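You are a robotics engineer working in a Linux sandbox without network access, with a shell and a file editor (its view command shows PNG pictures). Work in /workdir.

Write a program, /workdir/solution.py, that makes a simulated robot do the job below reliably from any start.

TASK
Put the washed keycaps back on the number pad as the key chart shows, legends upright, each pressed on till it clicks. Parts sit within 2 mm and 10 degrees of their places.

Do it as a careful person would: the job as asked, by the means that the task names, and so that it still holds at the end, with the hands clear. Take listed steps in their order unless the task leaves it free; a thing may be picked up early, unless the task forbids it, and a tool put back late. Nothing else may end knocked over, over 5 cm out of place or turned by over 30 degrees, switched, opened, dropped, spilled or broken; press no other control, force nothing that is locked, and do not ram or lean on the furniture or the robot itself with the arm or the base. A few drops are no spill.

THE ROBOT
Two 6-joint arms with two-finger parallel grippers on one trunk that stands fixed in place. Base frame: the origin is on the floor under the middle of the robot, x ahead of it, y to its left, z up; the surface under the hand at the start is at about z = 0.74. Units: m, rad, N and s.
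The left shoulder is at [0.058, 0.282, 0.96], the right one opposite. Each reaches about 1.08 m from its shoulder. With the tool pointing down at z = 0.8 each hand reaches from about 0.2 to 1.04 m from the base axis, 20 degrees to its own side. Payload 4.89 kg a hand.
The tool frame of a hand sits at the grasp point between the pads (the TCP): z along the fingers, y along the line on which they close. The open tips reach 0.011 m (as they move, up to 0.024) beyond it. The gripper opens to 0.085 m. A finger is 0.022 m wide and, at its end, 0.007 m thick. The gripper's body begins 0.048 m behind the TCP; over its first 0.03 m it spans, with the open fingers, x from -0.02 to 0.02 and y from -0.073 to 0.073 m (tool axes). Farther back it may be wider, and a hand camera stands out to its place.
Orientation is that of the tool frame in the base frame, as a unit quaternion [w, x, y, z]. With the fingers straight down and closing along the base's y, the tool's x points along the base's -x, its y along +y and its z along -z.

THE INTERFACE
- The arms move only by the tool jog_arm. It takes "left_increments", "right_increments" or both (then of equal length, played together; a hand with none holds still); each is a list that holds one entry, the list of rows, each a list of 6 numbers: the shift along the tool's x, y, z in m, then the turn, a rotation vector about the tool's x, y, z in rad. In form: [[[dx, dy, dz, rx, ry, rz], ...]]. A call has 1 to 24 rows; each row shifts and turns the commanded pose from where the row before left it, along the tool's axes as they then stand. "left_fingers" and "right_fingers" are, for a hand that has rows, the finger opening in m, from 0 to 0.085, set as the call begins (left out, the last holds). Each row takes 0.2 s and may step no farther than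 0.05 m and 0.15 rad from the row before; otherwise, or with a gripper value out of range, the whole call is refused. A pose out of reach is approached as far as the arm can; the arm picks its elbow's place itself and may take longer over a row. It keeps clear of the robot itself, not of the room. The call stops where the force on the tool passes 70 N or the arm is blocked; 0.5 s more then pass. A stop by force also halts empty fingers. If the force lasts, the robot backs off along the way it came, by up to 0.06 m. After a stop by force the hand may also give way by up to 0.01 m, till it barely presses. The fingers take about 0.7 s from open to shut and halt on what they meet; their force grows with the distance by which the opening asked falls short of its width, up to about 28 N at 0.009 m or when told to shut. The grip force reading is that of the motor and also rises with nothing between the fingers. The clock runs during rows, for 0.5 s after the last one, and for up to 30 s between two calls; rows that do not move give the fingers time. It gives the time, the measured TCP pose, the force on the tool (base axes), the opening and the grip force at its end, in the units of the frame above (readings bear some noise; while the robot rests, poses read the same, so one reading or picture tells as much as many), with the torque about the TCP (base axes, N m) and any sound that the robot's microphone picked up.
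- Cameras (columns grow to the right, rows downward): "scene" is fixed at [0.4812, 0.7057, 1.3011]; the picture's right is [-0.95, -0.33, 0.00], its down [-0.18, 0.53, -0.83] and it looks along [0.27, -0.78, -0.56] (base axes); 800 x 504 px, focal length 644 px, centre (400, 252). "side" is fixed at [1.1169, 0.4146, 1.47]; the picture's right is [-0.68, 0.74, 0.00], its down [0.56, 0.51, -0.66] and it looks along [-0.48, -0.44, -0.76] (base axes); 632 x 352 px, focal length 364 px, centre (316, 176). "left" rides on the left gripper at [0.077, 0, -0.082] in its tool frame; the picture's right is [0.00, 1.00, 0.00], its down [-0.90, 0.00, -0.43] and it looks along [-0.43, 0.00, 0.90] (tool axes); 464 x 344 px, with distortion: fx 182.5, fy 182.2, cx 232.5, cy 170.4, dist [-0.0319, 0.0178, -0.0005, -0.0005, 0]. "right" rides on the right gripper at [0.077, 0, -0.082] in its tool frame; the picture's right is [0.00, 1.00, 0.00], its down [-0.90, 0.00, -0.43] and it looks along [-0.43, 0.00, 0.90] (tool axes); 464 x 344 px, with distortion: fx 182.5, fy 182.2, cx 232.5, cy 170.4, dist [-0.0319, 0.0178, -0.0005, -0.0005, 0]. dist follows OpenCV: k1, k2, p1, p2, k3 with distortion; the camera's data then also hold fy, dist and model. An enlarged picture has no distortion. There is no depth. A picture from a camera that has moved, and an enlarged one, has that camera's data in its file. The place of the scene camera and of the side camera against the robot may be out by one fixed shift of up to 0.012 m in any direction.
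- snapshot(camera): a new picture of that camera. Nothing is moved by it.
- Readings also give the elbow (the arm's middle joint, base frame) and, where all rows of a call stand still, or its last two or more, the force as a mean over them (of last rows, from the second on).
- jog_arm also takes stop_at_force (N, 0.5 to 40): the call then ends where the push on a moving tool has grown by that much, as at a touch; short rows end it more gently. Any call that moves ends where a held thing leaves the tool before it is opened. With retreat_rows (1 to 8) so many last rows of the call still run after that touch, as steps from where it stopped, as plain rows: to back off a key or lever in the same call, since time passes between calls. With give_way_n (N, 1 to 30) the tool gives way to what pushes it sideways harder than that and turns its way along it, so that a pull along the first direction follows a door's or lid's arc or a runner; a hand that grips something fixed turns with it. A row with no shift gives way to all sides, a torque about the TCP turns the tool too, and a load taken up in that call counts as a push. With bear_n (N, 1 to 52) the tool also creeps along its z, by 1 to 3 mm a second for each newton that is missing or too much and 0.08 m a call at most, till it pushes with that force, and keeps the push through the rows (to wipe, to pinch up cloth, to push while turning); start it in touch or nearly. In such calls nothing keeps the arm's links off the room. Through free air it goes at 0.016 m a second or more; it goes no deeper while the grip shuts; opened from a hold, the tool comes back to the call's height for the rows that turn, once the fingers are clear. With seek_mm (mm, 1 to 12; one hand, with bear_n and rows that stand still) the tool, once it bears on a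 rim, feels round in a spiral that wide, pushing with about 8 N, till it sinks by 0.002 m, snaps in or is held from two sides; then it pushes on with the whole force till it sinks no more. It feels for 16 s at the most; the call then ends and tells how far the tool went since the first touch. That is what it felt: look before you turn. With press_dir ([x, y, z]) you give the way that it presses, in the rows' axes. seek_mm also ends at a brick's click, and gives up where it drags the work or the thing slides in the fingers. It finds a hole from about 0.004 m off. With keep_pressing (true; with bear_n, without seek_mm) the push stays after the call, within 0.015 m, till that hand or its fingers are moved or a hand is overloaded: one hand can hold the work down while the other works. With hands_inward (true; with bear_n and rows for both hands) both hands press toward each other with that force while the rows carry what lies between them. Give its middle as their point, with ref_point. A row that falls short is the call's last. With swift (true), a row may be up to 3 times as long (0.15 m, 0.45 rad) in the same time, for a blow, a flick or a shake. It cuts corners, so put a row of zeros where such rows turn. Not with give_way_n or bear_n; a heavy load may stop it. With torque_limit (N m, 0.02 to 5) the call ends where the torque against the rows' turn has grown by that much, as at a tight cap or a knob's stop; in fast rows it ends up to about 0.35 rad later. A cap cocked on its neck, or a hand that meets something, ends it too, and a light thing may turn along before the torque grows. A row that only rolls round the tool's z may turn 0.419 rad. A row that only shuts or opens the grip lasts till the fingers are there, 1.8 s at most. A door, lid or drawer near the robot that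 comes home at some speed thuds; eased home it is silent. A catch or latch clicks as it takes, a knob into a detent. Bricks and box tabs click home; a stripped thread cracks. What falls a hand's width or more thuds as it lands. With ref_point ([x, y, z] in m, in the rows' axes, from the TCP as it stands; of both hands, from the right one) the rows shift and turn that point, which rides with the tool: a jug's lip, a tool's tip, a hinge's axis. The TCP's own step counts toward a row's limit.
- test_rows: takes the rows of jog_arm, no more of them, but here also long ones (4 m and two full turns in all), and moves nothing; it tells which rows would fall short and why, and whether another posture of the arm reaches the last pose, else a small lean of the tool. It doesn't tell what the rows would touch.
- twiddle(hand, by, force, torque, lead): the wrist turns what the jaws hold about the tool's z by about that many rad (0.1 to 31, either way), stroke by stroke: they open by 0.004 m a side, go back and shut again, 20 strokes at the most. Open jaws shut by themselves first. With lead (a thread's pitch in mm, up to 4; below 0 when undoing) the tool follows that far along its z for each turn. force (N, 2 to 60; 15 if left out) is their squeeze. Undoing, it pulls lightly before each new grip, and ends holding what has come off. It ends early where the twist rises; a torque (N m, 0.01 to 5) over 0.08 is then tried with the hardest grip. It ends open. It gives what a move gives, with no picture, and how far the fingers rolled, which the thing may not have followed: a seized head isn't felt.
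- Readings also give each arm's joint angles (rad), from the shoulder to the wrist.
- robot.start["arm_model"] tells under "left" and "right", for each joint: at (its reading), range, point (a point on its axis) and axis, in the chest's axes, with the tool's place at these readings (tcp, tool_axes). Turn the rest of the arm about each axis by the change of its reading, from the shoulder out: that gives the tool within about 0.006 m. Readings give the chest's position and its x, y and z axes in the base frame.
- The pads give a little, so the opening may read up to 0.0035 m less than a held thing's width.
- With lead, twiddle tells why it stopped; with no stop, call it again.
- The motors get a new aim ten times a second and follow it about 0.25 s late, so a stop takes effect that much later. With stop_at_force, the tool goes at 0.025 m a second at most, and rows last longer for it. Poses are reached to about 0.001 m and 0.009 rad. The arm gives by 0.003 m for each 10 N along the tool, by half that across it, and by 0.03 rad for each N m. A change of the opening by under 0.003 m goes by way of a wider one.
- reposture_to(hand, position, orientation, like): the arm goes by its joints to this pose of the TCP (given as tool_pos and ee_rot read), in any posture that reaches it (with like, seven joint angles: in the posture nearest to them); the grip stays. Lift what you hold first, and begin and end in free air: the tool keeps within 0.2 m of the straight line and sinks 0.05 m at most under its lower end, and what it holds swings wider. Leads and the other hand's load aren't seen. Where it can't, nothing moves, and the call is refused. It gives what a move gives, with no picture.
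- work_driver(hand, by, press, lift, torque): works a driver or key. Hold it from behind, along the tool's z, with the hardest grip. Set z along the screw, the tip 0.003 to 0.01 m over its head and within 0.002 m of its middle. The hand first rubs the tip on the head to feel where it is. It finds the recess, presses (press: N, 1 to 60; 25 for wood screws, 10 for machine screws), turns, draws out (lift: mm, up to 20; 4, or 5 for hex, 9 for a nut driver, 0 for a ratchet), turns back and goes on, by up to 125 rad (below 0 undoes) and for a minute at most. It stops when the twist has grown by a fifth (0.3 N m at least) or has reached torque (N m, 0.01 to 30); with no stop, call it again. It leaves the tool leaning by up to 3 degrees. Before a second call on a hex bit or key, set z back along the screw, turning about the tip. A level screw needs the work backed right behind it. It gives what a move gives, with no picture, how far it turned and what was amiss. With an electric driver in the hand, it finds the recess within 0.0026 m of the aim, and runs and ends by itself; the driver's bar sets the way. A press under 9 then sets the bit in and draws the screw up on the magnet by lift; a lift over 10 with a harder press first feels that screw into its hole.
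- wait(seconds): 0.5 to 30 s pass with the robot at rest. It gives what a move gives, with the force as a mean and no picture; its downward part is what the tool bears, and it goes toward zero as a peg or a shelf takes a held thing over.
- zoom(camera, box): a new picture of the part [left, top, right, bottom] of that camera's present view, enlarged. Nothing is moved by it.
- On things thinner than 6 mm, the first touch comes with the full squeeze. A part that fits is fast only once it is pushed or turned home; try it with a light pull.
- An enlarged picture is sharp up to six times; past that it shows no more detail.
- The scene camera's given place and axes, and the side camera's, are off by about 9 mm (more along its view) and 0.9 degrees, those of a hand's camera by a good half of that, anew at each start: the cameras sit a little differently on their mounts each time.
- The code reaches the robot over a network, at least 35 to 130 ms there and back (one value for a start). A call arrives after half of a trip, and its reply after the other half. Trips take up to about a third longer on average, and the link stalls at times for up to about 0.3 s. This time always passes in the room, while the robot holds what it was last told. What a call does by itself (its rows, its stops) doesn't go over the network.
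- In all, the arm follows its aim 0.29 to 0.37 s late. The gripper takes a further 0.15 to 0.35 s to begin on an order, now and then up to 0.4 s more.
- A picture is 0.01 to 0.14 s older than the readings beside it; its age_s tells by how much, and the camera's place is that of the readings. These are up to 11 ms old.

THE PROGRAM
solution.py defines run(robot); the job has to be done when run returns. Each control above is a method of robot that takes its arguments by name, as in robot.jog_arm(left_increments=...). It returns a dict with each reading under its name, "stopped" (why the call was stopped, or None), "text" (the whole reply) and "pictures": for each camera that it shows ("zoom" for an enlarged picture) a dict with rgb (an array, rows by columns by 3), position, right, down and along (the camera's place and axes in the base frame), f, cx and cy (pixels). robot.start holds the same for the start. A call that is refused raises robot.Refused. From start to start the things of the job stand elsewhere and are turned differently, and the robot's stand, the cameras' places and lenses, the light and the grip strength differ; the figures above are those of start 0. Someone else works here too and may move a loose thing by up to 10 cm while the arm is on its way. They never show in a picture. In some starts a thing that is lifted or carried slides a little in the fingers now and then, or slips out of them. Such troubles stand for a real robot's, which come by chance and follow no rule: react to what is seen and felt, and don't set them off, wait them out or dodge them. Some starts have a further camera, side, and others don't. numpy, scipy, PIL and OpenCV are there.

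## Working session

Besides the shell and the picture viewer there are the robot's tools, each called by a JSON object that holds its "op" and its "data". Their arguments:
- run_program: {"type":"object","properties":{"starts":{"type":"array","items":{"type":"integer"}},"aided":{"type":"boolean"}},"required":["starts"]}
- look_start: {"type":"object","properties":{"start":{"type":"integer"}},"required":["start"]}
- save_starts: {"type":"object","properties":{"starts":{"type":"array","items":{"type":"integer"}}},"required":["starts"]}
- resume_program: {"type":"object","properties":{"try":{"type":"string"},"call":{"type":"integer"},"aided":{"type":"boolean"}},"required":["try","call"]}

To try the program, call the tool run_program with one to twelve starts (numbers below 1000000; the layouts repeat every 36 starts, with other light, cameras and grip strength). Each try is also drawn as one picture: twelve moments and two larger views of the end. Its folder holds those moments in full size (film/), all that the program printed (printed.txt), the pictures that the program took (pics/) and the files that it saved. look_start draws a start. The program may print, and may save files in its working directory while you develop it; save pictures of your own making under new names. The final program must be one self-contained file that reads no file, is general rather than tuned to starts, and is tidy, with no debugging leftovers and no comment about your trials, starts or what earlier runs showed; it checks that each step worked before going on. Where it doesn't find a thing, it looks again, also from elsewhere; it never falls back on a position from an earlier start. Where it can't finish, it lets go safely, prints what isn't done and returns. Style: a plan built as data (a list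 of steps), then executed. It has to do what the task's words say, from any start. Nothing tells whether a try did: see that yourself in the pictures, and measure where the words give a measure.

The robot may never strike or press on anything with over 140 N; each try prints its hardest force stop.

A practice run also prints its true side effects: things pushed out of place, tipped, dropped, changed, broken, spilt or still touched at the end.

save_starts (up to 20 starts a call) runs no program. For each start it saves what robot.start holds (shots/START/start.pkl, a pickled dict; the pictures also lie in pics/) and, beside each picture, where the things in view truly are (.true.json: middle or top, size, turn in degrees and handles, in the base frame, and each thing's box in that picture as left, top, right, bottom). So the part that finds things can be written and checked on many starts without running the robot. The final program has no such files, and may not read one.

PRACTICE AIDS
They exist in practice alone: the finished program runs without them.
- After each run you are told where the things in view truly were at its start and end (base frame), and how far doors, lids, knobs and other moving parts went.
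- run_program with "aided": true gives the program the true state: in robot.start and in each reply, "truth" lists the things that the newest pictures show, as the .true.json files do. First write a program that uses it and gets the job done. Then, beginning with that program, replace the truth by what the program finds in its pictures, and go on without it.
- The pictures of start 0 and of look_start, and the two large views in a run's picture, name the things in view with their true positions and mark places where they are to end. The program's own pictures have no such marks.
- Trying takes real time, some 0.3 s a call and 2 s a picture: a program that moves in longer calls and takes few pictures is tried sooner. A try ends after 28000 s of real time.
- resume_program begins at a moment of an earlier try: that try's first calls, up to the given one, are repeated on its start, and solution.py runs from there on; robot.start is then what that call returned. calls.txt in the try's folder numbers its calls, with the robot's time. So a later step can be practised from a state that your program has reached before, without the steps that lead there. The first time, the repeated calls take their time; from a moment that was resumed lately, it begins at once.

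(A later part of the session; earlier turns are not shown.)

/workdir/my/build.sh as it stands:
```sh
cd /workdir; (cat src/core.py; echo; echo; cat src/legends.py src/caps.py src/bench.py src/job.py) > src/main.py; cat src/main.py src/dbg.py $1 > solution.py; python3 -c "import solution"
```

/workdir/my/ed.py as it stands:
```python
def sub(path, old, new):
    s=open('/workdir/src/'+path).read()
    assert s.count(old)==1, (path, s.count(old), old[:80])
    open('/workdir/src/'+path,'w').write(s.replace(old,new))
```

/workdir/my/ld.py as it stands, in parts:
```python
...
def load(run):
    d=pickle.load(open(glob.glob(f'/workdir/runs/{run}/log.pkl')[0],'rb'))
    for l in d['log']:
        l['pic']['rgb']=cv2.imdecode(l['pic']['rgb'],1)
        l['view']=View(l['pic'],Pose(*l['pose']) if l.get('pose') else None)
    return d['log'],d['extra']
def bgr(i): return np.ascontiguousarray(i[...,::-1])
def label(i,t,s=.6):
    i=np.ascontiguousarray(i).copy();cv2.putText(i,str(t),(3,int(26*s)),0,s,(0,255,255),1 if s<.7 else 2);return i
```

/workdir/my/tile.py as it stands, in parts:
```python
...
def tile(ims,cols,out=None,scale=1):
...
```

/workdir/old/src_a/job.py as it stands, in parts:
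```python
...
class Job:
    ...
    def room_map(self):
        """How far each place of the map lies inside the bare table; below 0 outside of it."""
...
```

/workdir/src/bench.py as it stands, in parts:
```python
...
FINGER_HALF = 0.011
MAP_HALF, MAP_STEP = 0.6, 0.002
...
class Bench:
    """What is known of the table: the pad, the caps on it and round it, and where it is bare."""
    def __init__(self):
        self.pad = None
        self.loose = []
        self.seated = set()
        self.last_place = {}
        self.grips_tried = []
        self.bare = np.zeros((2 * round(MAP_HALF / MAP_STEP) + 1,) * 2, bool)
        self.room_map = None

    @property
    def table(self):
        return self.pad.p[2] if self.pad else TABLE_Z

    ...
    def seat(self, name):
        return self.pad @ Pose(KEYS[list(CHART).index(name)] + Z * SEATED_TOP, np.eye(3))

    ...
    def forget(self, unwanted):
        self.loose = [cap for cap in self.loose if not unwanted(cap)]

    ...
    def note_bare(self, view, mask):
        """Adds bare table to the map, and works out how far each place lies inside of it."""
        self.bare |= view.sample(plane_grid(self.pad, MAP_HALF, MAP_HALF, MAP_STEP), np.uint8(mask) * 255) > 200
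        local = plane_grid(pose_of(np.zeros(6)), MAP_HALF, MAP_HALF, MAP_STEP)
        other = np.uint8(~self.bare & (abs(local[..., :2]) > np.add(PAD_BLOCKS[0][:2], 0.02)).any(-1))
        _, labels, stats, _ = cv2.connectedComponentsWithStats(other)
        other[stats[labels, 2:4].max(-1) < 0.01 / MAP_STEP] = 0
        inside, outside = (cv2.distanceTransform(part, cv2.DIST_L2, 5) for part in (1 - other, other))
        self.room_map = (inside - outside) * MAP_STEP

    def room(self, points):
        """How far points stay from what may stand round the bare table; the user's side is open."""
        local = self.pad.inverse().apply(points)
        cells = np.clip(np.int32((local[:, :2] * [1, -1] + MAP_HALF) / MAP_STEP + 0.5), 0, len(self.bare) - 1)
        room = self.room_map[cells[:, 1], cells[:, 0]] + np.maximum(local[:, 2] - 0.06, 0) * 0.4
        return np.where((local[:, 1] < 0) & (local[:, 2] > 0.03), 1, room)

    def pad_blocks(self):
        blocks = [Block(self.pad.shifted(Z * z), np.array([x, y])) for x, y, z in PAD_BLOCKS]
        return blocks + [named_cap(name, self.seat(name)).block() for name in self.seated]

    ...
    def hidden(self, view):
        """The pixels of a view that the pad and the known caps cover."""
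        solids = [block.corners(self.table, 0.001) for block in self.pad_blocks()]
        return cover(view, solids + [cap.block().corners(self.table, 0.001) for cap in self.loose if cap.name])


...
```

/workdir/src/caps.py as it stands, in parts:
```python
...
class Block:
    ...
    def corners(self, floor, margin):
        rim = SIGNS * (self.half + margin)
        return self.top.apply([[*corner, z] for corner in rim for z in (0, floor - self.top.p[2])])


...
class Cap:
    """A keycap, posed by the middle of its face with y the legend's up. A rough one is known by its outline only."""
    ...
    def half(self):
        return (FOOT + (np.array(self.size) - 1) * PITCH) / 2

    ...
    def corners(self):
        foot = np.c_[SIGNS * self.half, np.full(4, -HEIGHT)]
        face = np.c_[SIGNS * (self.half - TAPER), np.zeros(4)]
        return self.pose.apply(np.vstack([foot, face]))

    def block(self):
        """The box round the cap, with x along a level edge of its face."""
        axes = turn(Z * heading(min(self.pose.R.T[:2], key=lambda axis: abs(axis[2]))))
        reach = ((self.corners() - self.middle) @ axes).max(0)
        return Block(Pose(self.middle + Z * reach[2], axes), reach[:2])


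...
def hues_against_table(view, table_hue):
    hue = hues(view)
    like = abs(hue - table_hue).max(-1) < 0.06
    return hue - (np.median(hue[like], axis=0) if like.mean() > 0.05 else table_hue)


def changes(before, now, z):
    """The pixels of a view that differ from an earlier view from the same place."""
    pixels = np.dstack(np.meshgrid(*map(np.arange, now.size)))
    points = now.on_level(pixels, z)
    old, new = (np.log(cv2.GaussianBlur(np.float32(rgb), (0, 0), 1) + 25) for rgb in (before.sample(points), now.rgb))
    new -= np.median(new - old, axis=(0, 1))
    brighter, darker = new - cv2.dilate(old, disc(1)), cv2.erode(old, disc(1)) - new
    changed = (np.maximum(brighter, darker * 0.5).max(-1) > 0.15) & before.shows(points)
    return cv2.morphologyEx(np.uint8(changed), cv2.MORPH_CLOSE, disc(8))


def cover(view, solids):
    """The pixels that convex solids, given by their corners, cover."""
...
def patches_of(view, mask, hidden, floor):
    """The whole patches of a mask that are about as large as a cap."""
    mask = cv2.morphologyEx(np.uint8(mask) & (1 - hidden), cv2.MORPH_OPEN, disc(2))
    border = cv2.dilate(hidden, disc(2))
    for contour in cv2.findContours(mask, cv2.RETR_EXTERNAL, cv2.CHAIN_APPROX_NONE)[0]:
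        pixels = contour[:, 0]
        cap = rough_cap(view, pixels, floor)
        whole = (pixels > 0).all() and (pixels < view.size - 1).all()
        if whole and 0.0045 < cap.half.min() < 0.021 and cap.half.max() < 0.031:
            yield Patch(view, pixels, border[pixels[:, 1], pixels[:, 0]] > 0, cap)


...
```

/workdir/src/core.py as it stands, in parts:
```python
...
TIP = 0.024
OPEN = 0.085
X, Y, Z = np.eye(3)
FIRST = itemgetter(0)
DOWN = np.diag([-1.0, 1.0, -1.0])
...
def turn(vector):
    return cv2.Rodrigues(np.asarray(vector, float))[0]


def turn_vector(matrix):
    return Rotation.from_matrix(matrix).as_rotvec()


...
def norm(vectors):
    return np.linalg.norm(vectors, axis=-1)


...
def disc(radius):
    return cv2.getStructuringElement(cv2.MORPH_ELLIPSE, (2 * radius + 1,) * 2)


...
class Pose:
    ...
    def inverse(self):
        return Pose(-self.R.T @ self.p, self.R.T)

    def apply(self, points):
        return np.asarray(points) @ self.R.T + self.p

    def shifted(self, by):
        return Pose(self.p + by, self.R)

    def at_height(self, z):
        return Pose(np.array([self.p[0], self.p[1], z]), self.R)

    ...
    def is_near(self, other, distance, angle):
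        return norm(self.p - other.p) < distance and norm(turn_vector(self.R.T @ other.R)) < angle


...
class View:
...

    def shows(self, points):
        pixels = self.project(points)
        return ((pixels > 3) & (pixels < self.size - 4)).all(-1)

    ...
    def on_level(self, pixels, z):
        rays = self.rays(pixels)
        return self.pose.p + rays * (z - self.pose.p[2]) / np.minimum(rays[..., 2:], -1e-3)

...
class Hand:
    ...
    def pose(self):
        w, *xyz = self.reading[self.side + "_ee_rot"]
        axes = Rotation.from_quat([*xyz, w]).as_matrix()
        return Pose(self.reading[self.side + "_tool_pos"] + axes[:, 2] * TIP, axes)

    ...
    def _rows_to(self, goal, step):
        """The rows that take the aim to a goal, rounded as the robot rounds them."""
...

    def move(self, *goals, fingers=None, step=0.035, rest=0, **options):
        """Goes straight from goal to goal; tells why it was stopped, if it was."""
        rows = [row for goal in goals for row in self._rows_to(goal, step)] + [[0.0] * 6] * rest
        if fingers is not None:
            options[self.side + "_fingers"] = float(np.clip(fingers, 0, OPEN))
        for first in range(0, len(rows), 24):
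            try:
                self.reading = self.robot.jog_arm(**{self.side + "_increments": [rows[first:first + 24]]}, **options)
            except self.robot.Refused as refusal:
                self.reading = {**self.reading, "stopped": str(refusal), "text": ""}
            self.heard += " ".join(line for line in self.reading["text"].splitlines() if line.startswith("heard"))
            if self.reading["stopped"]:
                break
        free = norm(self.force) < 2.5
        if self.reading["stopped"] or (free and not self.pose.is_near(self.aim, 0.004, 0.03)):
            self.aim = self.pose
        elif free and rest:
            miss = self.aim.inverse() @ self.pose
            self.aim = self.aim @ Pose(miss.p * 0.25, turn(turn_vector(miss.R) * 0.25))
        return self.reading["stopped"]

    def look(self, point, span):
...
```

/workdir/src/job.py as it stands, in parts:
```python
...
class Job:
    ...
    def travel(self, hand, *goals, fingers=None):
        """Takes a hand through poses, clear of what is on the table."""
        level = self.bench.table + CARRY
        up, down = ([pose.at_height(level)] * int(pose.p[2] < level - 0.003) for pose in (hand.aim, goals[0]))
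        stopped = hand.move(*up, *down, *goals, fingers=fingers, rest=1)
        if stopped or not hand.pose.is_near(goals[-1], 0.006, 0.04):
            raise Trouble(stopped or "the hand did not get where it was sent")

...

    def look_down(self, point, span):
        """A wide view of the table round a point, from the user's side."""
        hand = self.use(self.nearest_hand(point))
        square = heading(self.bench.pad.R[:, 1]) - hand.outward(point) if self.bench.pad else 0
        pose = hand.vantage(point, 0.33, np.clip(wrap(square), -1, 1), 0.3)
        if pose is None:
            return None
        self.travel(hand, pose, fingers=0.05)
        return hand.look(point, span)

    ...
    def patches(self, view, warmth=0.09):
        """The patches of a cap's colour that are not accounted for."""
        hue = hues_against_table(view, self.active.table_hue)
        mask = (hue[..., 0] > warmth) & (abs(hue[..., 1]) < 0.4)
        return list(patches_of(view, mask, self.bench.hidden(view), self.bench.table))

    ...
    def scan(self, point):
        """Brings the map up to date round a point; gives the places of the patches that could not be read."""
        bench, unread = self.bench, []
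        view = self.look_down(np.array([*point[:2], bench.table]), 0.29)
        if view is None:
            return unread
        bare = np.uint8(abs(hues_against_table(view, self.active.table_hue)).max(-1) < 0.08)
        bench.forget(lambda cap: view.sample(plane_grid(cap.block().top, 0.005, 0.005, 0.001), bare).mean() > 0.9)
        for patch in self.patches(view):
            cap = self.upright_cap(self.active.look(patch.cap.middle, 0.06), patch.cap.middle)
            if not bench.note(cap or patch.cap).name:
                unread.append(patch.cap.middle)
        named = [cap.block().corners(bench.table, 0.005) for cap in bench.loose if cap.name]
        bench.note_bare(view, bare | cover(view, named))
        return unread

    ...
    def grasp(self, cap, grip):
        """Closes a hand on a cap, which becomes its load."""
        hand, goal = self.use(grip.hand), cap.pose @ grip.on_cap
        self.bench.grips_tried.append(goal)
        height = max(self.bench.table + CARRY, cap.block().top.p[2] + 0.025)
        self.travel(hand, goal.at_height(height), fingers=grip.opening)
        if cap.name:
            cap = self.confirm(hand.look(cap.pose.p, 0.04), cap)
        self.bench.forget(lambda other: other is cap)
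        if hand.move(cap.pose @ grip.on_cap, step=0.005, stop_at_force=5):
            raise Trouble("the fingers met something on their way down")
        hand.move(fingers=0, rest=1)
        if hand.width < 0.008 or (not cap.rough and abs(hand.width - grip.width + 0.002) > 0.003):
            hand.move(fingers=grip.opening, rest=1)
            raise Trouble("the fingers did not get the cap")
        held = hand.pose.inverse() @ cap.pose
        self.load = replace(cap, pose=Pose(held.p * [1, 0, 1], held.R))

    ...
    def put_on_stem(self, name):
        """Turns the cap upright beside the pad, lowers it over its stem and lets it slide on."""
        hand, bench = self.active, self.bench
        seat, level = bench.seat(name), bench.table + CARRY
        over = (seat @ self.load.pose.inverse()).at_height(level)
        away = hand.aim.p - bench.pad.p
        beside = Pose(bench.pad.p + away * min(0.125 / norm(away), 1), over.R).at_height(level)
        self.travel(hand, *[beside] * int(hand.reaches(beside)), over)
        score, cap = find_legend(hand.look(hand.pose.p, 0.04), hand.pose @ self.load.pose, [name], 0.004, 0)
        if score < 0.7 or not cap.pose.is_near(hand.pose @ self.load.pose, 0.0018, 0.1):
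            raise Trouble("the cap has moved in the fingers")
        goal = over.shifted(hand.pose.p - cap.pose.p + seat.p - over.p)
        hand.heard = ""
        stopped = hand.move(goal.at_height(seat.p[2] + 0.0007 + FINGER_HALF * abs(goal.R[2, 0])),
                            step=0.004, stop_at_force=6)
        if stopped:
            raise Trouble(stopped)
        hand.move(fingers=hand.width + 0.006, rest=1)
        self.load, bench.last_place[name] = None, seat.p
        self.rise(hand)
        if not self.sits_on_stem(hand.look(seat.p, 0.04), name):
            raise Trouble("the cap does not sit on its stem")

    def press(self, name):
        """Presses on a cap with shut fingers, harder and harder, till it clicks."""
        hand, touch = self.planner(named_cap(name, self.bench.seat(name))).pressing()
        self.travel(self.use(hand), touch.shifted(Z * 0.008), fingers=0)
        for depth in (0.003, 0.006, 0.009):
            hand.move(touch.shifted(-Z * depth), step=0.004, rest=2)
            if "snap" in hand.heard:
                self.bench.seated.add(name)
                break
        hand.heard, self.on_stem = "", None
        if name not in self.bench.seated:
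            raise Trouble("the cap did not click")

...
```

```bash
cd /workdir/my && python3 - <<'E'
from ed import sub
sub('core.py','''    def move(self, *goals, fingers=None, step=0.035, rest=0, **options):
        """Goes straight from goal to goal; tells why it was stopped, if it was."""
        rows = [row for goal in goals for row in self._rows_to(goal, step)] + [[0.0] * 6] * rest
''','''    def move(self, *goals, fingers=None, step=0.035, **options):
        """Goes straight from goal to goal; tells why it was stopped, if it was."""
        rows = [row for goal in goals for row in self._rows_to(goal, step)] + SETTLE if goals else [[0.0] * 6]
''')
sub('core.py','''        if self.reading["stopped"] or (free and not self.pose.is_near(self.aim, 0.004, 0.03)):
            self.aim = self.pose
        elif free and rest:
            miss = self.aim.inverse() @ self.pose
            self.aim = self.aim @ Pose(miss.p * 0.25, turn(turn_vector(miss.R) * 0.25))
        return self.reading["stopped"]
''','''        if self.reading["stopped"] or (free and not self.pose.is_near(self.aim, 0.007, 0.03)):
            self.aim = self.pose
        elif free and goals:
            miss = self.aim.inverse() @ self.pose
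            self.aim = self.aim @ Pose(miss.p * 0.15, turn(turn_vector(miss.R) * 0.15))
        return self.reading["stopped"]

    def ease(self, goal, force, tolerance):
        """Feels its way to a goal and makes up for what it misses; tells why it was stopped, if it was."""
        target = goal
        for _ in range(5):
            stopped = self.move(target, step=0.004, stop_at_force=force)
            if stopped or norm(goal.p - self.pose.p) < tolerance:
                break
            target = target.shifted((goal.p - self.pose.p) * 0.6)
        return stopped
''')
sub('core.py','''OPEN = 0.085
''','''OPEN = 0.085
SETTLE = [[0, 0, -0.0001, 0, 0, 0], [0, 0, 0.0001, 0, 0, 0]]
''')
s=open('../src/job.py').read().replace(', rest=1)',')').replace(', rest=2)',')'); open('../src/job.py','w').write(s)
sub('job.py','is_near(goals[-1], 0.006, 0.04)','is_near(goals[-1], 0.008, 0.04)')
sub('job.py','hand.move(cap.pose @ grip.on_cap, step=0.005, stop_at_force=5)','hand.ease(cap.pose @ grip.on_cap, 5, 0.001)')
sub('job.py','''        stopped = hand.move(goal.at_height(seat.p[2] + 0.0007 + FINGER_HALF * abs(goal.R[2, 0])),
                            step=0.004, stop_at_force=6)
''','''        stopped = hand.ease(goal.at_height(seat.p[2] + 0.0007 + FINGER_HALF * abs(goal.R[2, 0])), 5, 0.0007)
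''')
sub('job.py','score < 0.7 or not cap.pose.is_near(hand.pose @ self.load.pose, 0.0018, 0.1)','score < 0.55 or not cap.pose.is_near(hand.pose @ self.load.pose, 0.0015, 0.1)')
sub('job.py','''        bench.forget(lambda cap: view.sample''','''        bench.note_bare(view, bare)
        bench.forget(lambda cap: view.sample''')
sub('bench.py','''        self.room_map = None
''','''        self.room_map = self.surroundings = None
''')
sub('bench.py','''        self.room_map = (inside - outside) * MAP_STEP

''','''        self.room_map = (inside - outside) * MAP_STEP
        self.surroundings = cv2.dilate(np.uint8(outside > 12), disc(14))

    def cells(self, points):
        cells = (self.pad.inverse().apply(points) * [1, -1, 0] + MAP_HALF) / MAP_STEP + 0.5
        cells = np.int32(np.clip(cells, 0, len(self.bare) - 1))
        return cells[..., 1], cells[..., 0]

''')
sub('bench.py','''        cells = np.clip(np.int32((local[:, :2] * [1, -1] + MAP_HALF) / MAP_STEP + 0.5), 0, len(self.bare) - 1)
        room = self.room_map[cells[:, 1], cells[:, 0]] +''','''        room = self.room_map[self.cells(points)] +''')
sub('bench.py','''        """The pixels of a view that the pad and the known caps cover."""
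        solids = [block.corners(self.table, 0.001) for block in self.pad_blocks()]
        return cover(view, solids + [cap.block().corners(self.table, 0.001) for cap in self.loose if cap.name])
''','''        """The pixels of a view that show the pad, the known caps, and what is large or beyond the table."""
        blocks = self.pad_blocks() + [cap.block() for cap in self.loose if cap.name]
        known = cover(view, [block.corners(self.table, 0.001) for block in blocks])
        return known | self.surroundings[self.cells(view.on_level(view.pixels(), self.table))]
''')
sub('core.py','''    def shows(self, points):''','''    def pixels(self):
        return np.dstack(np.meshgrid(*map(np.arange, self.size)))

    def shows(self, points):''')
sub('caps.py','''    pixels = np.dstack(np.meshgrid(*map(np.arange, now.size)))
    points = now.on_level(pixels, z)
''','''    points = now.on_level(now.pixels(), z)
''')
sub('caps.py','''0.021 and cap.half.max() < 0.031''','''0.021 and 0.0075 < cap.half.max() < 0.031''')
E
cd .. && sh my/build.sh && cd my && cat > off.py <<'E'
from ld import *
class J(Job):
    def __init__(s,l,extra=None):
        s.bench=Bench(); st=l['state']; s.bench.pad=Pose(*st['pad']); s.bench.seated=st['seated']
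        s.bench.loose=[Cap(a,Pose(p,R),n,r) for a,p,R,n,r in st['loose']]
        s.active=type('H',(),dict(table_hue=st['hue']))
        if extra: s.bench.bare=extra['bare'].copy(); s.bench.note_bare(l['view'],np.zeros(l['view'].rgb.shape[:2],np.uint8))
E
cat > t2.py <<'E'
from off import *
ims=[]
for run,nm in (('015_start9','3'),('015_start8','3')):
    L,extra=load(run)
    sv=[l for l in L if 'look_down' in l['stack']][:6]
    j=J(sv[0])
    for l in sv:
        v=l['view'];j.active.table_hue=l['state']['hue']
        j.bench.note_bare(v,abs(hues_against_table(v,j.active.table_hue)).max(-1)<0.08)
        im=bgr(v.rgb).copy(); im[j.bench.hidden(v)>0,1]//=2
        for p in j.patches(v): im[p.pixels[:,1],p.pixels[:,0]]=(0,0,255)
        ims.append(label(im,(l['n'],l['cam'])))
tile(ims,4,'o.png',.8)
E
python3 t2.py
```

```text
(no output)
```

View /workdir/my/o.png

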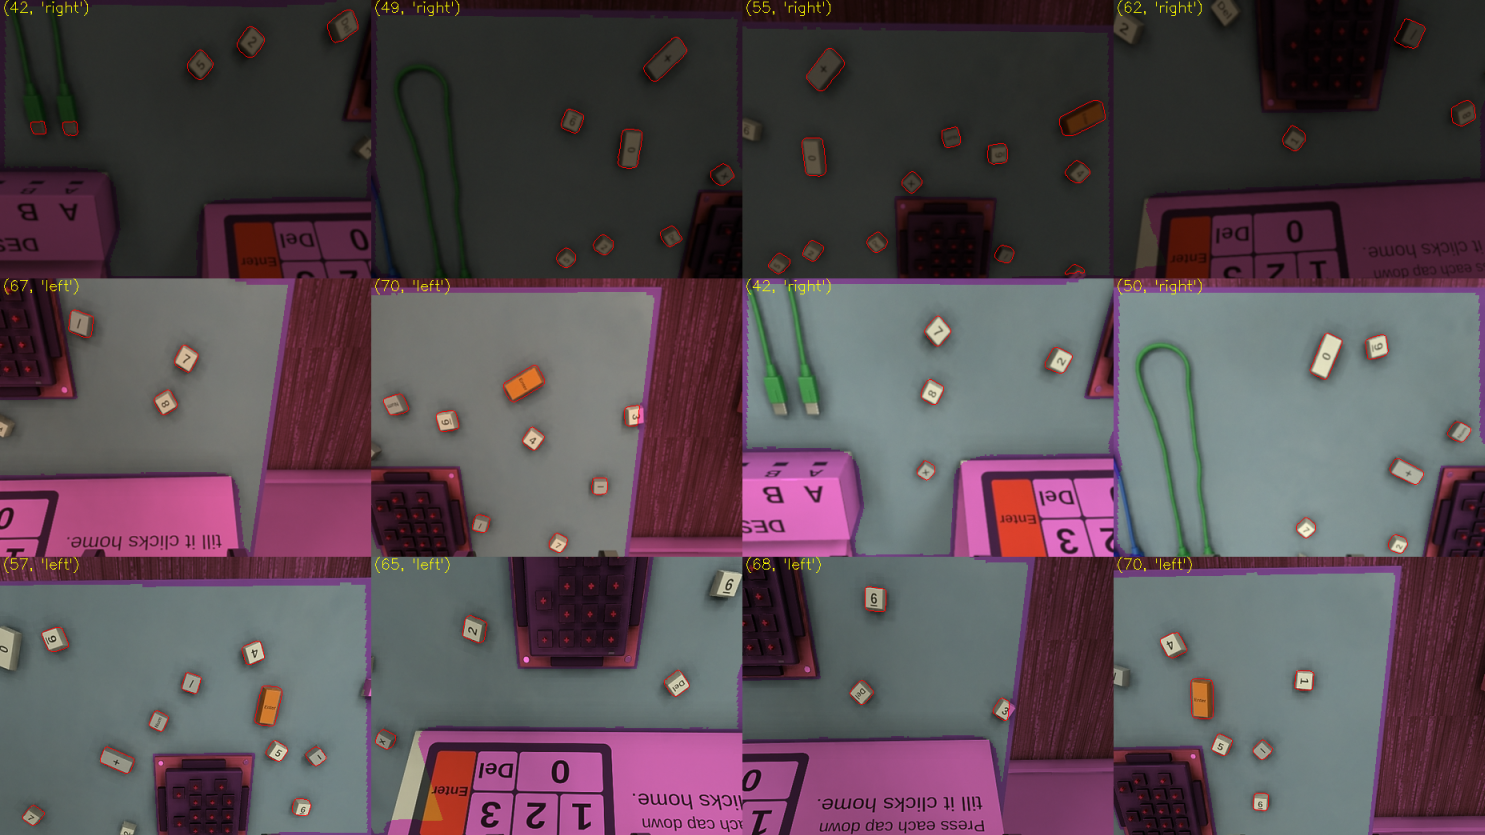

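{"op": "run_program", "data": {"starts": [1,5,7,8,9,10,11,13], "aided": true}}

```text
start 1: the program ran to its end; ended at 983 s after 490 calls; force stops 0; side effects: none; picture: runs/021_start1/film.png
truly, at the start (base frame, m): num lock keycap middle [0.752, -0.023, 0.746], turned -153.0 degrees; divide keycap middle [0.924, 0.017, 0.746], turned -56.0 degrees; times keycap middle [0.746, -0.074, 0.746], turned 158.0 degrees; minus keycap middle [0.956, 0.189, 0.746], turned -144.0 degrees; one keycap middle [0.797, -0.051, 0.746], turned -50.0 degrees; two keycap middle [0.756, 0.205, 0.746], turned 161.0 degrees; three keycap middle [0.706, 0.058, 0.746], turned 136.0 degrees; four keycap middle [0.654, -0.06, 0.746], turned 48.0 degrees; five keycap middle [0.721, 0.017, 0.746], turned -9.0 degrees; six keycap middle [0.734, 0.144, 0.746], turned 128.0 degrees; seven keycap middle [0.667, 0.047, 0.746], turned 91.0 degrees; eight keycap middle [0.637, -0.008, 0.746], turned 115.0 degrees; nine keycap middle [0.931, -0.058, 0.746], turned 53.0 degrees; plus keycap middle [0.856, -0.077, 0.746], turned -105.0 degrees; enter keycap middle [0.856, 0.172, 0.746], turned 152.0 degrees; zero keycap middle [0.868, -0.002, 0.746], turned -150.0 degrees
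truly, at the end (base frame, m): num lock keycap middle [0.859, 0.118, 0.771], turned -91.0 degrees; divide keycap middle [0.859, 0.099, 0.771], turned -89.0 degrees; times keycap middle [0.859, 0.08, 0.771], turned -90.0 degrees; minus keycap middle [0.859, 0.061, 0.771], turned -91.0 degrees; one keycap middle [0.801, 0.118, 0.771], turned -88.0 degrees; two keycap middle [0.801, 0.099, 0.771], turned -90.0 degrees; three keycap middle [0.801, 0.08, 0.771], turned -89.0 degrees; four keycap middle [0.82, 0.118, 0.771], turned -91.0 degrees; five keycap middle [0.82, 0.099, 0.771], turned -90.0 degrees; six keycap middle [0.82, 0.08, 0.771], turned -89.0 degrees; seven keycap middle [0.839, 0.118, 0.771], turned -92.0 degrees; eight keycap middle [0.839, 0.099, 0.771], turned -90.0 degrees; nine keycap middle [0.84, 0.08, 0.771], turned -90.0 degrees; plus keycap middle [0.83, 0.061, 0.771], turned -90.0 degrees; enter keycap middle [0.792, 0.061, 0.771], turned -90.0 degrees; zero keycap middle [0.782, 0.109, 0.771], turned -90.0 degrees
All keycaps are clicked on.

start 5: the program ran to its end; ended at 750 s after 392 calls; force stops 0; side effects: none; picture: runs/021_start5/film.png
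truly, at the start (base frame, m): num lock keycap middle [0.857, -0.25, 0.746], turned 76.0 degrees; divide keycap middle [0.923, 0.099, 0.746], turned -69.0 degrees; times keycap middle [0.819, 0.152, 0.746], turned 117.0 degrees; minus keycap middle [0.69, 0.001, 0.746], turned -86.0 degrees; one keycap middle [0.872, -0.053, 0.746], turned 47.0 degrees; two keycap middle [0.79, -0.126, 0.746], turned -102.0 degrees; three keycap middle [0.633, 0.204, 0.746], turned -25.0 degrees; four keycap middle [0.969, 0.19, 0.746], turned -30.0 degrees; five keycap middle [0.911, -0.234, 0.746], turned -35.0 degrees; six keycap middle [0.682, 0.199, 0.746], turned 5.0 degrees; seven keycap middle [0.871, 0.148, 0.746], turned 150.0 degrees; eight keycap middle [0.794, -0.041, 0.746], turned 105.0 degrees; nine keycap middle [0.667, -0.09, 0.746], turned 41.0 degrees; plus keycap middle [0.745, -0.052, 0.746], turned 52.0 degrees; enter keycap middle [0.837, 0.244, 0.746], turned -49.0 degrees; zero keycap middle [0.651, 0.047, 0.746], turned -171.0 degrees
truly, at the end (base frame, m): num lock keycap middle [0.858, 0.069, 0.771], turned -89.0 degrees; divide keycap middle [0.858, 0.049, 0.771], turned -90.0 degrees; times keycap middle [0.858, 0.03, 0.771], turned -90.0 degrees; minus keycap middle [0.858, 0.011, 0.771], turned -90.0 degrees; one keycap middle [0.801, 0.069, 0.771], turned -90.0 degrees; two keycap middle [0.801, 0.049, 0.771], turned -89.0 degrees; three keycap middle [0.801, 0.03, 0.771], turned -90.0 degrees; four keycap middle [0.82, 0.069, 0.771], turned -90.0 degrees; five keycap middle [0.82, 0.049, 0.771], turned -91.0 degrees; six keycap middle [0.82, 0.03, 0.771], turned -90.0 degrees; seven keycap middle [0.839, 0.069, 0.771], turned -91.0 degrees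; eight keycap middle [0.839, 0.049, 0.771], turned -90.0 degrees; nine keycap middle [0.839, 0.03, 0.771], turned -89.0 degrees; plus keycap middle [0.83, 0.011, 0.771], turned -90.0 degrees; enter keycap middle [0.792, 0.011, 0.771], turned -90.0 degrees; zero keycap middle [0.782, 0.059, 0.771], turned -90.0 degrees
All keycaps are clicked on.

start 7: the program ran to its end; ended at 796 s after 425 calls; force stops 0; side effects: none; picture: runs/021_start7/film.png
truly, at the start (base frame, m): num lock keycap middle [0.805, -0.199, 0.746], turned 61.0 degrees; divide keycap middle [0.989, 0.081, 0.746], turned 12.0 degrees; times keycap middle [0.936, -0.178, 0.746], turned -131.0 degrees; minus keycap middle [0.728, 0.022, 0.746], turned -98.0 degrees; one keycap middle [0.75, 0.071, 0.746], turned 173.0 degrees; two keycap middle [0.783, -0.067, 0.746], turned 109.0 degrees; three keycap middle [0.779, 0.232, 0.746], turned 128.0 degrees; four keycap middle [0.978, -0.018, 0.746], turned -43.0 degrees; five keycap middle [0.801, -0.109, 0.746], turned -169.0 degrees; six keycap middle [0.788, 0.081, 0.746], turned 119.0 degrees; seven keycap middle [0.89, 0.117, 0.746], turned -14.0 degrees; eight keycap middle [0.681, -0.057, 0.746], turned -3.0 degrees; nine keycap middle [0.814, 0.17, 0.746], turned -70.0 degrees; plus keycap middle [0.844, 0.245, 0.746], turned -155.0 degrees; enter keycap middle [0.917, 0.201, 0.746], turned -177.0 degrees; zero keycap middle [0.873, -0.122, 0.746], turned -148.0 degrees
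truly, at the end (base frame, m): num lock keycap middle [0.908, 0.068, 0.771], turned -90.0 degrees; divide keycap middle [0.908, 0.049, 0.771], turned -91.0 degrees; times keycap middle [0.908, 0.03, 0.771], turned -91.0 degrees; minus keycap middle [0.908, 0.011, 0.771], turned -92.0 degrees; one keycap middle [0.851, 0.068, 0.771], turned -90.0 degrees; two keycap middle [0.851, 0.049, 0.771], turned -90.0 degrees; three keycap middle [0.851, 0.03, 0.771], turned -90.0 degrees; four keycap middle [0.87, 0.068, 0.771], turned -90.0 degrees; five keycap middle [0.87, 0.049, 0.771], turned -90.0 degrees; six keycap middle [0.87, 0.03, 0.771], turned -90.0 degrees; seven keycap middle [0.889, 0.068, 0.771], turned -90.0 degrees; eight keycap middle [0.889, 0.049, 0.771], turned -89.0 degrees; nine keycap middle [0.889, 0.03, 0.771], turned -90.0 degrees; plus keycap middle [0.88, 0.011, 0.771], turned -89.0 degrees; enter keycap middle [0.842, 0.011, 0.771], turned -89.0 degrees; zero keycap middle [0.832, 0.059, 0.771], turned -90.0 degrees
All keycaps are clicked on.

start 8: the program ran to its end; ended at 742 s after 408 calls; force stops 0; side effects: none; picture: runs/021_start8/film.png
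truly, at the start (base frame, m): num lock keycap middle [0.713, 0.041, 0.746], turned 153.0 degrees; divide keycap middle [0.674, 0.076, 0.746], turned -108.0 degrees; times keycap middle [0.967, -0.133, 0.746], turned 143.0 degrees; minus keycap middle [0.755, 0.218, 0.746], turned 42.0 degrees; one keycap middle [0.681, 0.266, 0.746], turned -5.0 degrees; two keycap middle [0.853, -0.006, 0.746], turned 159.0 degrees; three keycap middle [0.922, 0.34, 0.746], turned 60.0 degrees; four keycap middle [0.647, 0.138, 0.746], turned -68.0 degrees; five keycap middle [0.748, 0.173, 0.746], turned 62.0 degrees; six keycap middle [0.821, 0.212, 0.746], turned 84.0 degrees; seven keycap middle [0.829, -0.122, 0.746], turned 46.0 degrees; eight keycap middle [0.881, -0.127, 0.746], turned 153.0 degrees; nine keycap middle [0.633, -0.056, 0.746], turned 16.0 degrees; plus keycap middle [0.757, -0.009, 0.746], turned -26.0 degrees; enter keycap middle [0.699, 0.158, 0.746], turned 83.0 degrees; zero keycap middle [0.641, -0.104, 0.746], turned 157.0 degrees
truly, at the end (base frame, m): num lock keycap middle [0.859, 0.118, 0.771], turned -90.0 degrees; divide keycap middle [0.859, 0.099, 0.771], turned -91.0 degrees; times keycap middle [0.858, 0.08, 0.771], turned -89.0 degrees; minus keycap middle [0.858, 0.061, 0.771], turned -90.0 degrees; one keycap middle [0.801, 0.119, 0.771], turned -91.0 degrees; two keycap middle [0.801, 0.1, 0.771], turned -89.0 degrees; three keycap middle [0.801, 0.08, 0.771], turned -90.0 degrees; four keycap middle [0.821, 0.119, 0.771], turned -90.0 degrees; five keycap middle [0.82, 0.099, 0.771], turned -90.0 degrees; six keycap middle [0.82, 0.08, 0.771], turned -90.0 degrees; seven keycap middle [0.84, 0.118, 0.771], turned -90.0 degrees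; eight keycap middle [0.839, 0.099, 0.771], turned -90.0 degrees; nine keycap middle [0.839, 0.08, 0.771], turned -90.0 degrees; plus keycap middle [0.83, 0.061, 0.771], turned -88.0 degrees; enter keycap middle [0.792, 0.061, 0.771], turned -90.0 degrees; zero keycap middle [0.782, 0.109, 0.771], turned -89.0 degrees
All keycaps are clicked on.

start 9: the program ran to its end; ended at 686 s after 375 calls; force stops 0; side effects: none; picture: runs/021_start9/film.png
truly, at the start (base frame, m): num lock keycap middle [0.684, 0.044, 0.746], turned -74.0 degrees; divide keycap middle [0.823, 0.116, 0.746], turned -108.0 degrees; times keycap middle [0.732, 0.002, 0.746], turned -138.0 degrees; minus keycap middle [0.774, 0.259, 0.746], turned 90.0 degrees; one keycap middle [0.915, 0.014, 0.746], turned 144.0 degrees; two keycap middle [0.821, -0.122, 0.746], turned 53.0 degrees; three keycap middle [0.696, 0.291, 0.746], turned 9.0 degrees; four keycap middle [0.72, 0.184, 0.746], turned 52.0 degrees; five keycap middle [0.839, -0.167, 0.746], turned 137.0 degrees; six keycap middle [0.701, 0.094, 0.746], turned -173.0 degrees; seven keycap middle [0.852, 0.211, 0.746], turned 59.0 degrees; eight keycap middle [0.892, 0.19, 0.746], turned -151.0 degrees; nine keycap middle [0.679, -0.165, 0.746], turned -112.0 degrees; plus keycap middle [0.624, -0.079, 0.746], turned 44.0 degrees; enter keycap middle [0.665, 0.176, 0.746], turned 28.0 degrees; zero keycap middle [0.706, -0.103, 0.746], turned -2.0 degrees
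truly, at the end (base frame, m): num lock keycap middle [0.858, 0.069, 0.771], turned -90.0 degrees; divide keycap middle [0.858, 0.05, 0.771], turned -89.0 degrees; times keycap middle [0.858, 0.03, 0.771], turned -90.0 degrees; minus keycap middle [0.858, 0.011, 0.771], turned -90.0 degrees; one keycap middle [0.801, 0.069, 0.771], turned -90.0 degrees; two keycap middle [0.801, 0.05, 0.771], turned -90.0 degrees; three keycap middle [0.801, 0.03, 0.771], turned -90.0 degrees; four keycap middle [0.82, 0.069, 0.771], turned -88.0 degrees; five keycap middle [0.82, 0.05, 0.771], turned -92.0 degrees; six keycap middle [0.82, 0.03, 0.771], turned -90.0 degrees; seven keycap middle [0.839, 0.069, 0.771], turned -90.0 degrees; eight keycap middle [0.839, 0.05, 0.771], turned -90.0 degrees; nine keycap middle [0.839, 0.03, 0.771], turned -90.0 degrees; plus keycap middle [0.83, 0.011, 0.771], turned -90.0 degrees; enter keycap middle [0.792, 0.011, 0.771], turned -87.0 degrees; zero keycap middle [0.782, 0.059, 0.771], turned -90.0 degrees
All keycaps are clicked on.

start 10: the program ran to its end; ended at 744 s after 397 calls; force stops 0; side effects: none; picture: runs/021_start10/film.png
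truly, at the start (base frame, m): num lock keycap middle [0.722, 0.07, 0.746], turned -145.0 degrees; divide keycap middle [0.854, 0.336, 0.746], turned 174.0 degrees; times keycap middle [0.751, -0.058, 0.746], turned 49.0 degrees; minus keycap middle [0.76, 0.039, 0.746], turned -3.0 degrees; one keycap middle [0.845, 0.293, 0.746], turned 139.0 degrees; two keycap middle [0.923, -0.06, 0.746], turned 22.0 degrees; three keycap middle [0.801, 0.031, 0.746], turned 108.0 degrees; four keycap middle [0.774, 0.343, 0.746], turned -139.0 degrees; five keycap middle [0.696, 0.344, 0.746], turned -102.0 degrees; six keycap middle [0.765, 0.26, 0.746], turned 178.0 degrees; seven keycap middle [0.886, 0.287, 0.746], turned 144.0 degrees; eight keycap middle [0.808, -0.144, 0.746], turned -131.0 degrees; nine keycap middle [0.852, -0.106, 0.746], turned -140.0 degrees; plus keycap middle [0.868, -0.051, 0.746], turned 27.0 degrees; enter keycap middle [0.663, 0.262, 0.746], turned 53.0 degrees; zero keycap middle [0.666, 0.201, 0.746], turned 132.0 degrees
truly, at the end (base frame, m): num lock keycap middle [0.859, 0.168, 0.771], turned -90.0 degrees; divide keycap middle [0.859, 0.149, 0.771], turned -90.0 degrees; times keycap middle [0.859, 0.13, 0.771], turned -90.0 degrees; minus keycap middle [0.859, 0.111, 0.771], turned -89.0 degrees; one keycap middle [0.801, 0.168, 0.771], turned -90.0 degrees; two keycap middle [0.801, 0.149, 0.771], turned -90.0 degrees; three keycap middle [0.801, 0.13, 0.771], turned -90.0 degrees; four keycap middle [0.821, 0.168, 0.771], turned -89.0 degrees; five keycap middle [0.82, 0.149, 0.771], turned -89.0 degrees; six keycap middle [0.82, 0.13, 0.771], turned -90.0 degrees; seven keycap middle [0.84, 0.168, 0.771], turned -91.0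 degrees; eight keycap middle [0.84, 0.149, 0.771], turned -90.0 degrees; nine keycap middle [0.84, 0.13, 0.771], turned -90.0 degrees; plus keycap middle [0.83, 0.111, 0.771], turned -90.0 degrees; enter keycap middle [0.792, 0.111, 0.771], turned -90.0 degrees; zero keycap middle [0.782, 0.159, 0.771], turned -89.0 degrees
All keycaps are clicked on.

start 11: the program ran to its end; ended at 914 s after 487 calls; force stops 0; side effects: none; picture: runs/021_start11/film.png
truly, at the start (base frame, m): num lock keycap middle [0.902, -0.113, 0.746], turned 169.0 degrees; divide keycap middle [0.818, 0.22, 0.746], turned -178.0 degrees; times keycap middle [0.845, 0.111, 0.746], turned 11.0 degrees; minus keycap middle [0.694, 0.074, 0.746], turned -147.0 degrees; one keycap middle [0.912, 0.132, 0.746], turned 24.0 degrees; two keycap middle [0.747, -0.06, 0.746], turned 70.0 degrees; three keycap middle [0.862, 0.155, 0.746], turned -30.0 degrees; four keycap middle [0.99, -0.01, 0.746], turned -100.0 degrees; five keycap middle [0.739, 0.056, 0.746], turned 82.0 degrees; six keycap middle [0.801, -0.052, 0.746], turned -20.0 degrees; seven keycap middle [0.844, -0.128, 0.746], turned -154.0 degrees; eight keycap middle [0.789, -0.188, 0.746], turned 106.0 degrees; nine keycap middle [0.922, -0.253, 0.746], turned 163.0 degrees; plus keycap middle [0.979, 0.079, 0.746], turned 81.0 degrees; enter keycap middle [0.746, 0.153, 0.746], turned 144.0 degrees; zero keycap middle [0.684, 0.148, 0.746], turned 150.0 degrees
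truly, at the end (base frame, m): num lock keycap middle [0.909, 0.068, 0.771], turned -90.0 degrees; divide keycap middle [0.909, 0.049, 0.771], turned -90.0 degrees; times keycap middle [0.909, 0.03, 0.771], turned -90.0 degrees; minus keycap middle [0.909, 0.011, 0.771], turned -90.0 degrees; one keycap middle [0.851, 0.068, 0.771], turned -90.0 degrees; two keycap middle [0.851, 0.049, 0.771], turned -90.0 degrees; three keycap middle [0.851, 0.03, 0.771], turned -92.0 degrees; four keycap middle [0.87, 0.068, 0.771], turned -91.0 degrees; five keycap middle [0.87, 0.049, 0.771], turned -89.0 degrees; six keycap middle [0.87, 0.03, 0.771], turned -91.0 degrees; seven keycap middle [0.89, 0.068, 0.771], turned -91.0 degrees; eight keycap middle [0.89, 0.049, 0.771], turned -90.0 degrees; nine keycap middle [0.889, 0.03, 0.771], turned -90.0 degrees; plus keycap middle [0.88, 0.011, 0.771], turned -90.0 degrees; enter keycap middle [0.842, 0.011, 0.771], turned -90.0 degrees; zero keycap middle [0.832, 0.059, 0.771], turned -90.0 degrees
All keycaps are clicked on.

start 13: the program ran to its end; ended at 829 s after 425 calls; force stops 0; side effects: none; picture: runs/021_start13/film.png
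truly, at the start (base frame, m): num lock keycap middle [0.874, -0.139, 0.746], turned -6.0 degrees; divide keycap middle [0.917, -0.078, 0.746], turned -69.0 degrees; times keycap middle [1.044, -0.135, 0.746], turned -5.0 degrees; minus keycap middle [0.969, -0.048, 0.746], turned -2.0 degrees; one keycap middle [0.741, -0.057, 0.746], turned -48.0 degrees; two keycap middle [0.691, 0.199, 0.746], turned -37.0 degrees; three keycap middle [0.802, 0.175, 0.746], turned 179.0 degrees; four keycap middle [0.763, 0.302, 0.746], turned 172.0 degrees; five keycap middle [0.76, 0.228, 0.746], turned -171.0 degrees; six keycap middle [0.953, 0.17, 0.746], turned 97.0 degrees; seven keycap middle [0.708, -0.125, 0.746], turned 57.0 degrees; eight keycap middle [0.873, 0.172, 0.746], turned -118.0 degrees; nine keycap middle [0.83, -0.094, 0.746], turned -12.0 degrees; plus keycap middle [1.004, 0.079, 0.746], turned -59.0 degrees; enter keycap middle [0.823, -0.027, 0.746], turned 169.0 degrees; zero keycap middle [0.715, 0.238, 0.746], turned 10.0 degrees
truly, at the end (base frame, m): num lock keycap middle [0.908, 0.118, 0.771], turned -90.0 degrees; divide keycap middle [0.909, 0.099, 0.771], turned -90.0 degrees; times keycap middle [0.909, 0.08, 0.771], turned -91.0 degrees; minus keycap middle [0.909, 0.061, 0.771], turned -90.0 degrees; one keycap middle [0.851, 0.118, 0.771], turned -90.0 degrees; two keycap middle [0.851, 0.099, 0.771], turned -90.0 degrees; three keycap middle [0.851, 0.08, 0.771], turned -91.0 degrees; four keycap middle [0.87, 0.118, 0.771], turned -90.0 degrees; five keycap middle [0.87, 0.099, 0.771], turned -91.0 degrees; six keycap middle [0.87, 0.08, 0.771], turned -90.0 degrees; seven keycap middle [0.889, 0.118, 0.771], turned -90.0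 degrees; eight keycap middle [0.889, 0.099, 0.771], turned -96.0 degrees; nine keycap middle [0.889, 0.08, 0.771], turned -89.0 degrees; plus keycap middle [0.88, 0.061, 0.771], turned -91.0 degrees; enter keycap middle [0.842, 0.061, 0.771], turned -90.0 degrees; zero keycap middle [0.832, 0.109, 0.771], turned -90.0 degrees
All keycaps are clicked on.
```

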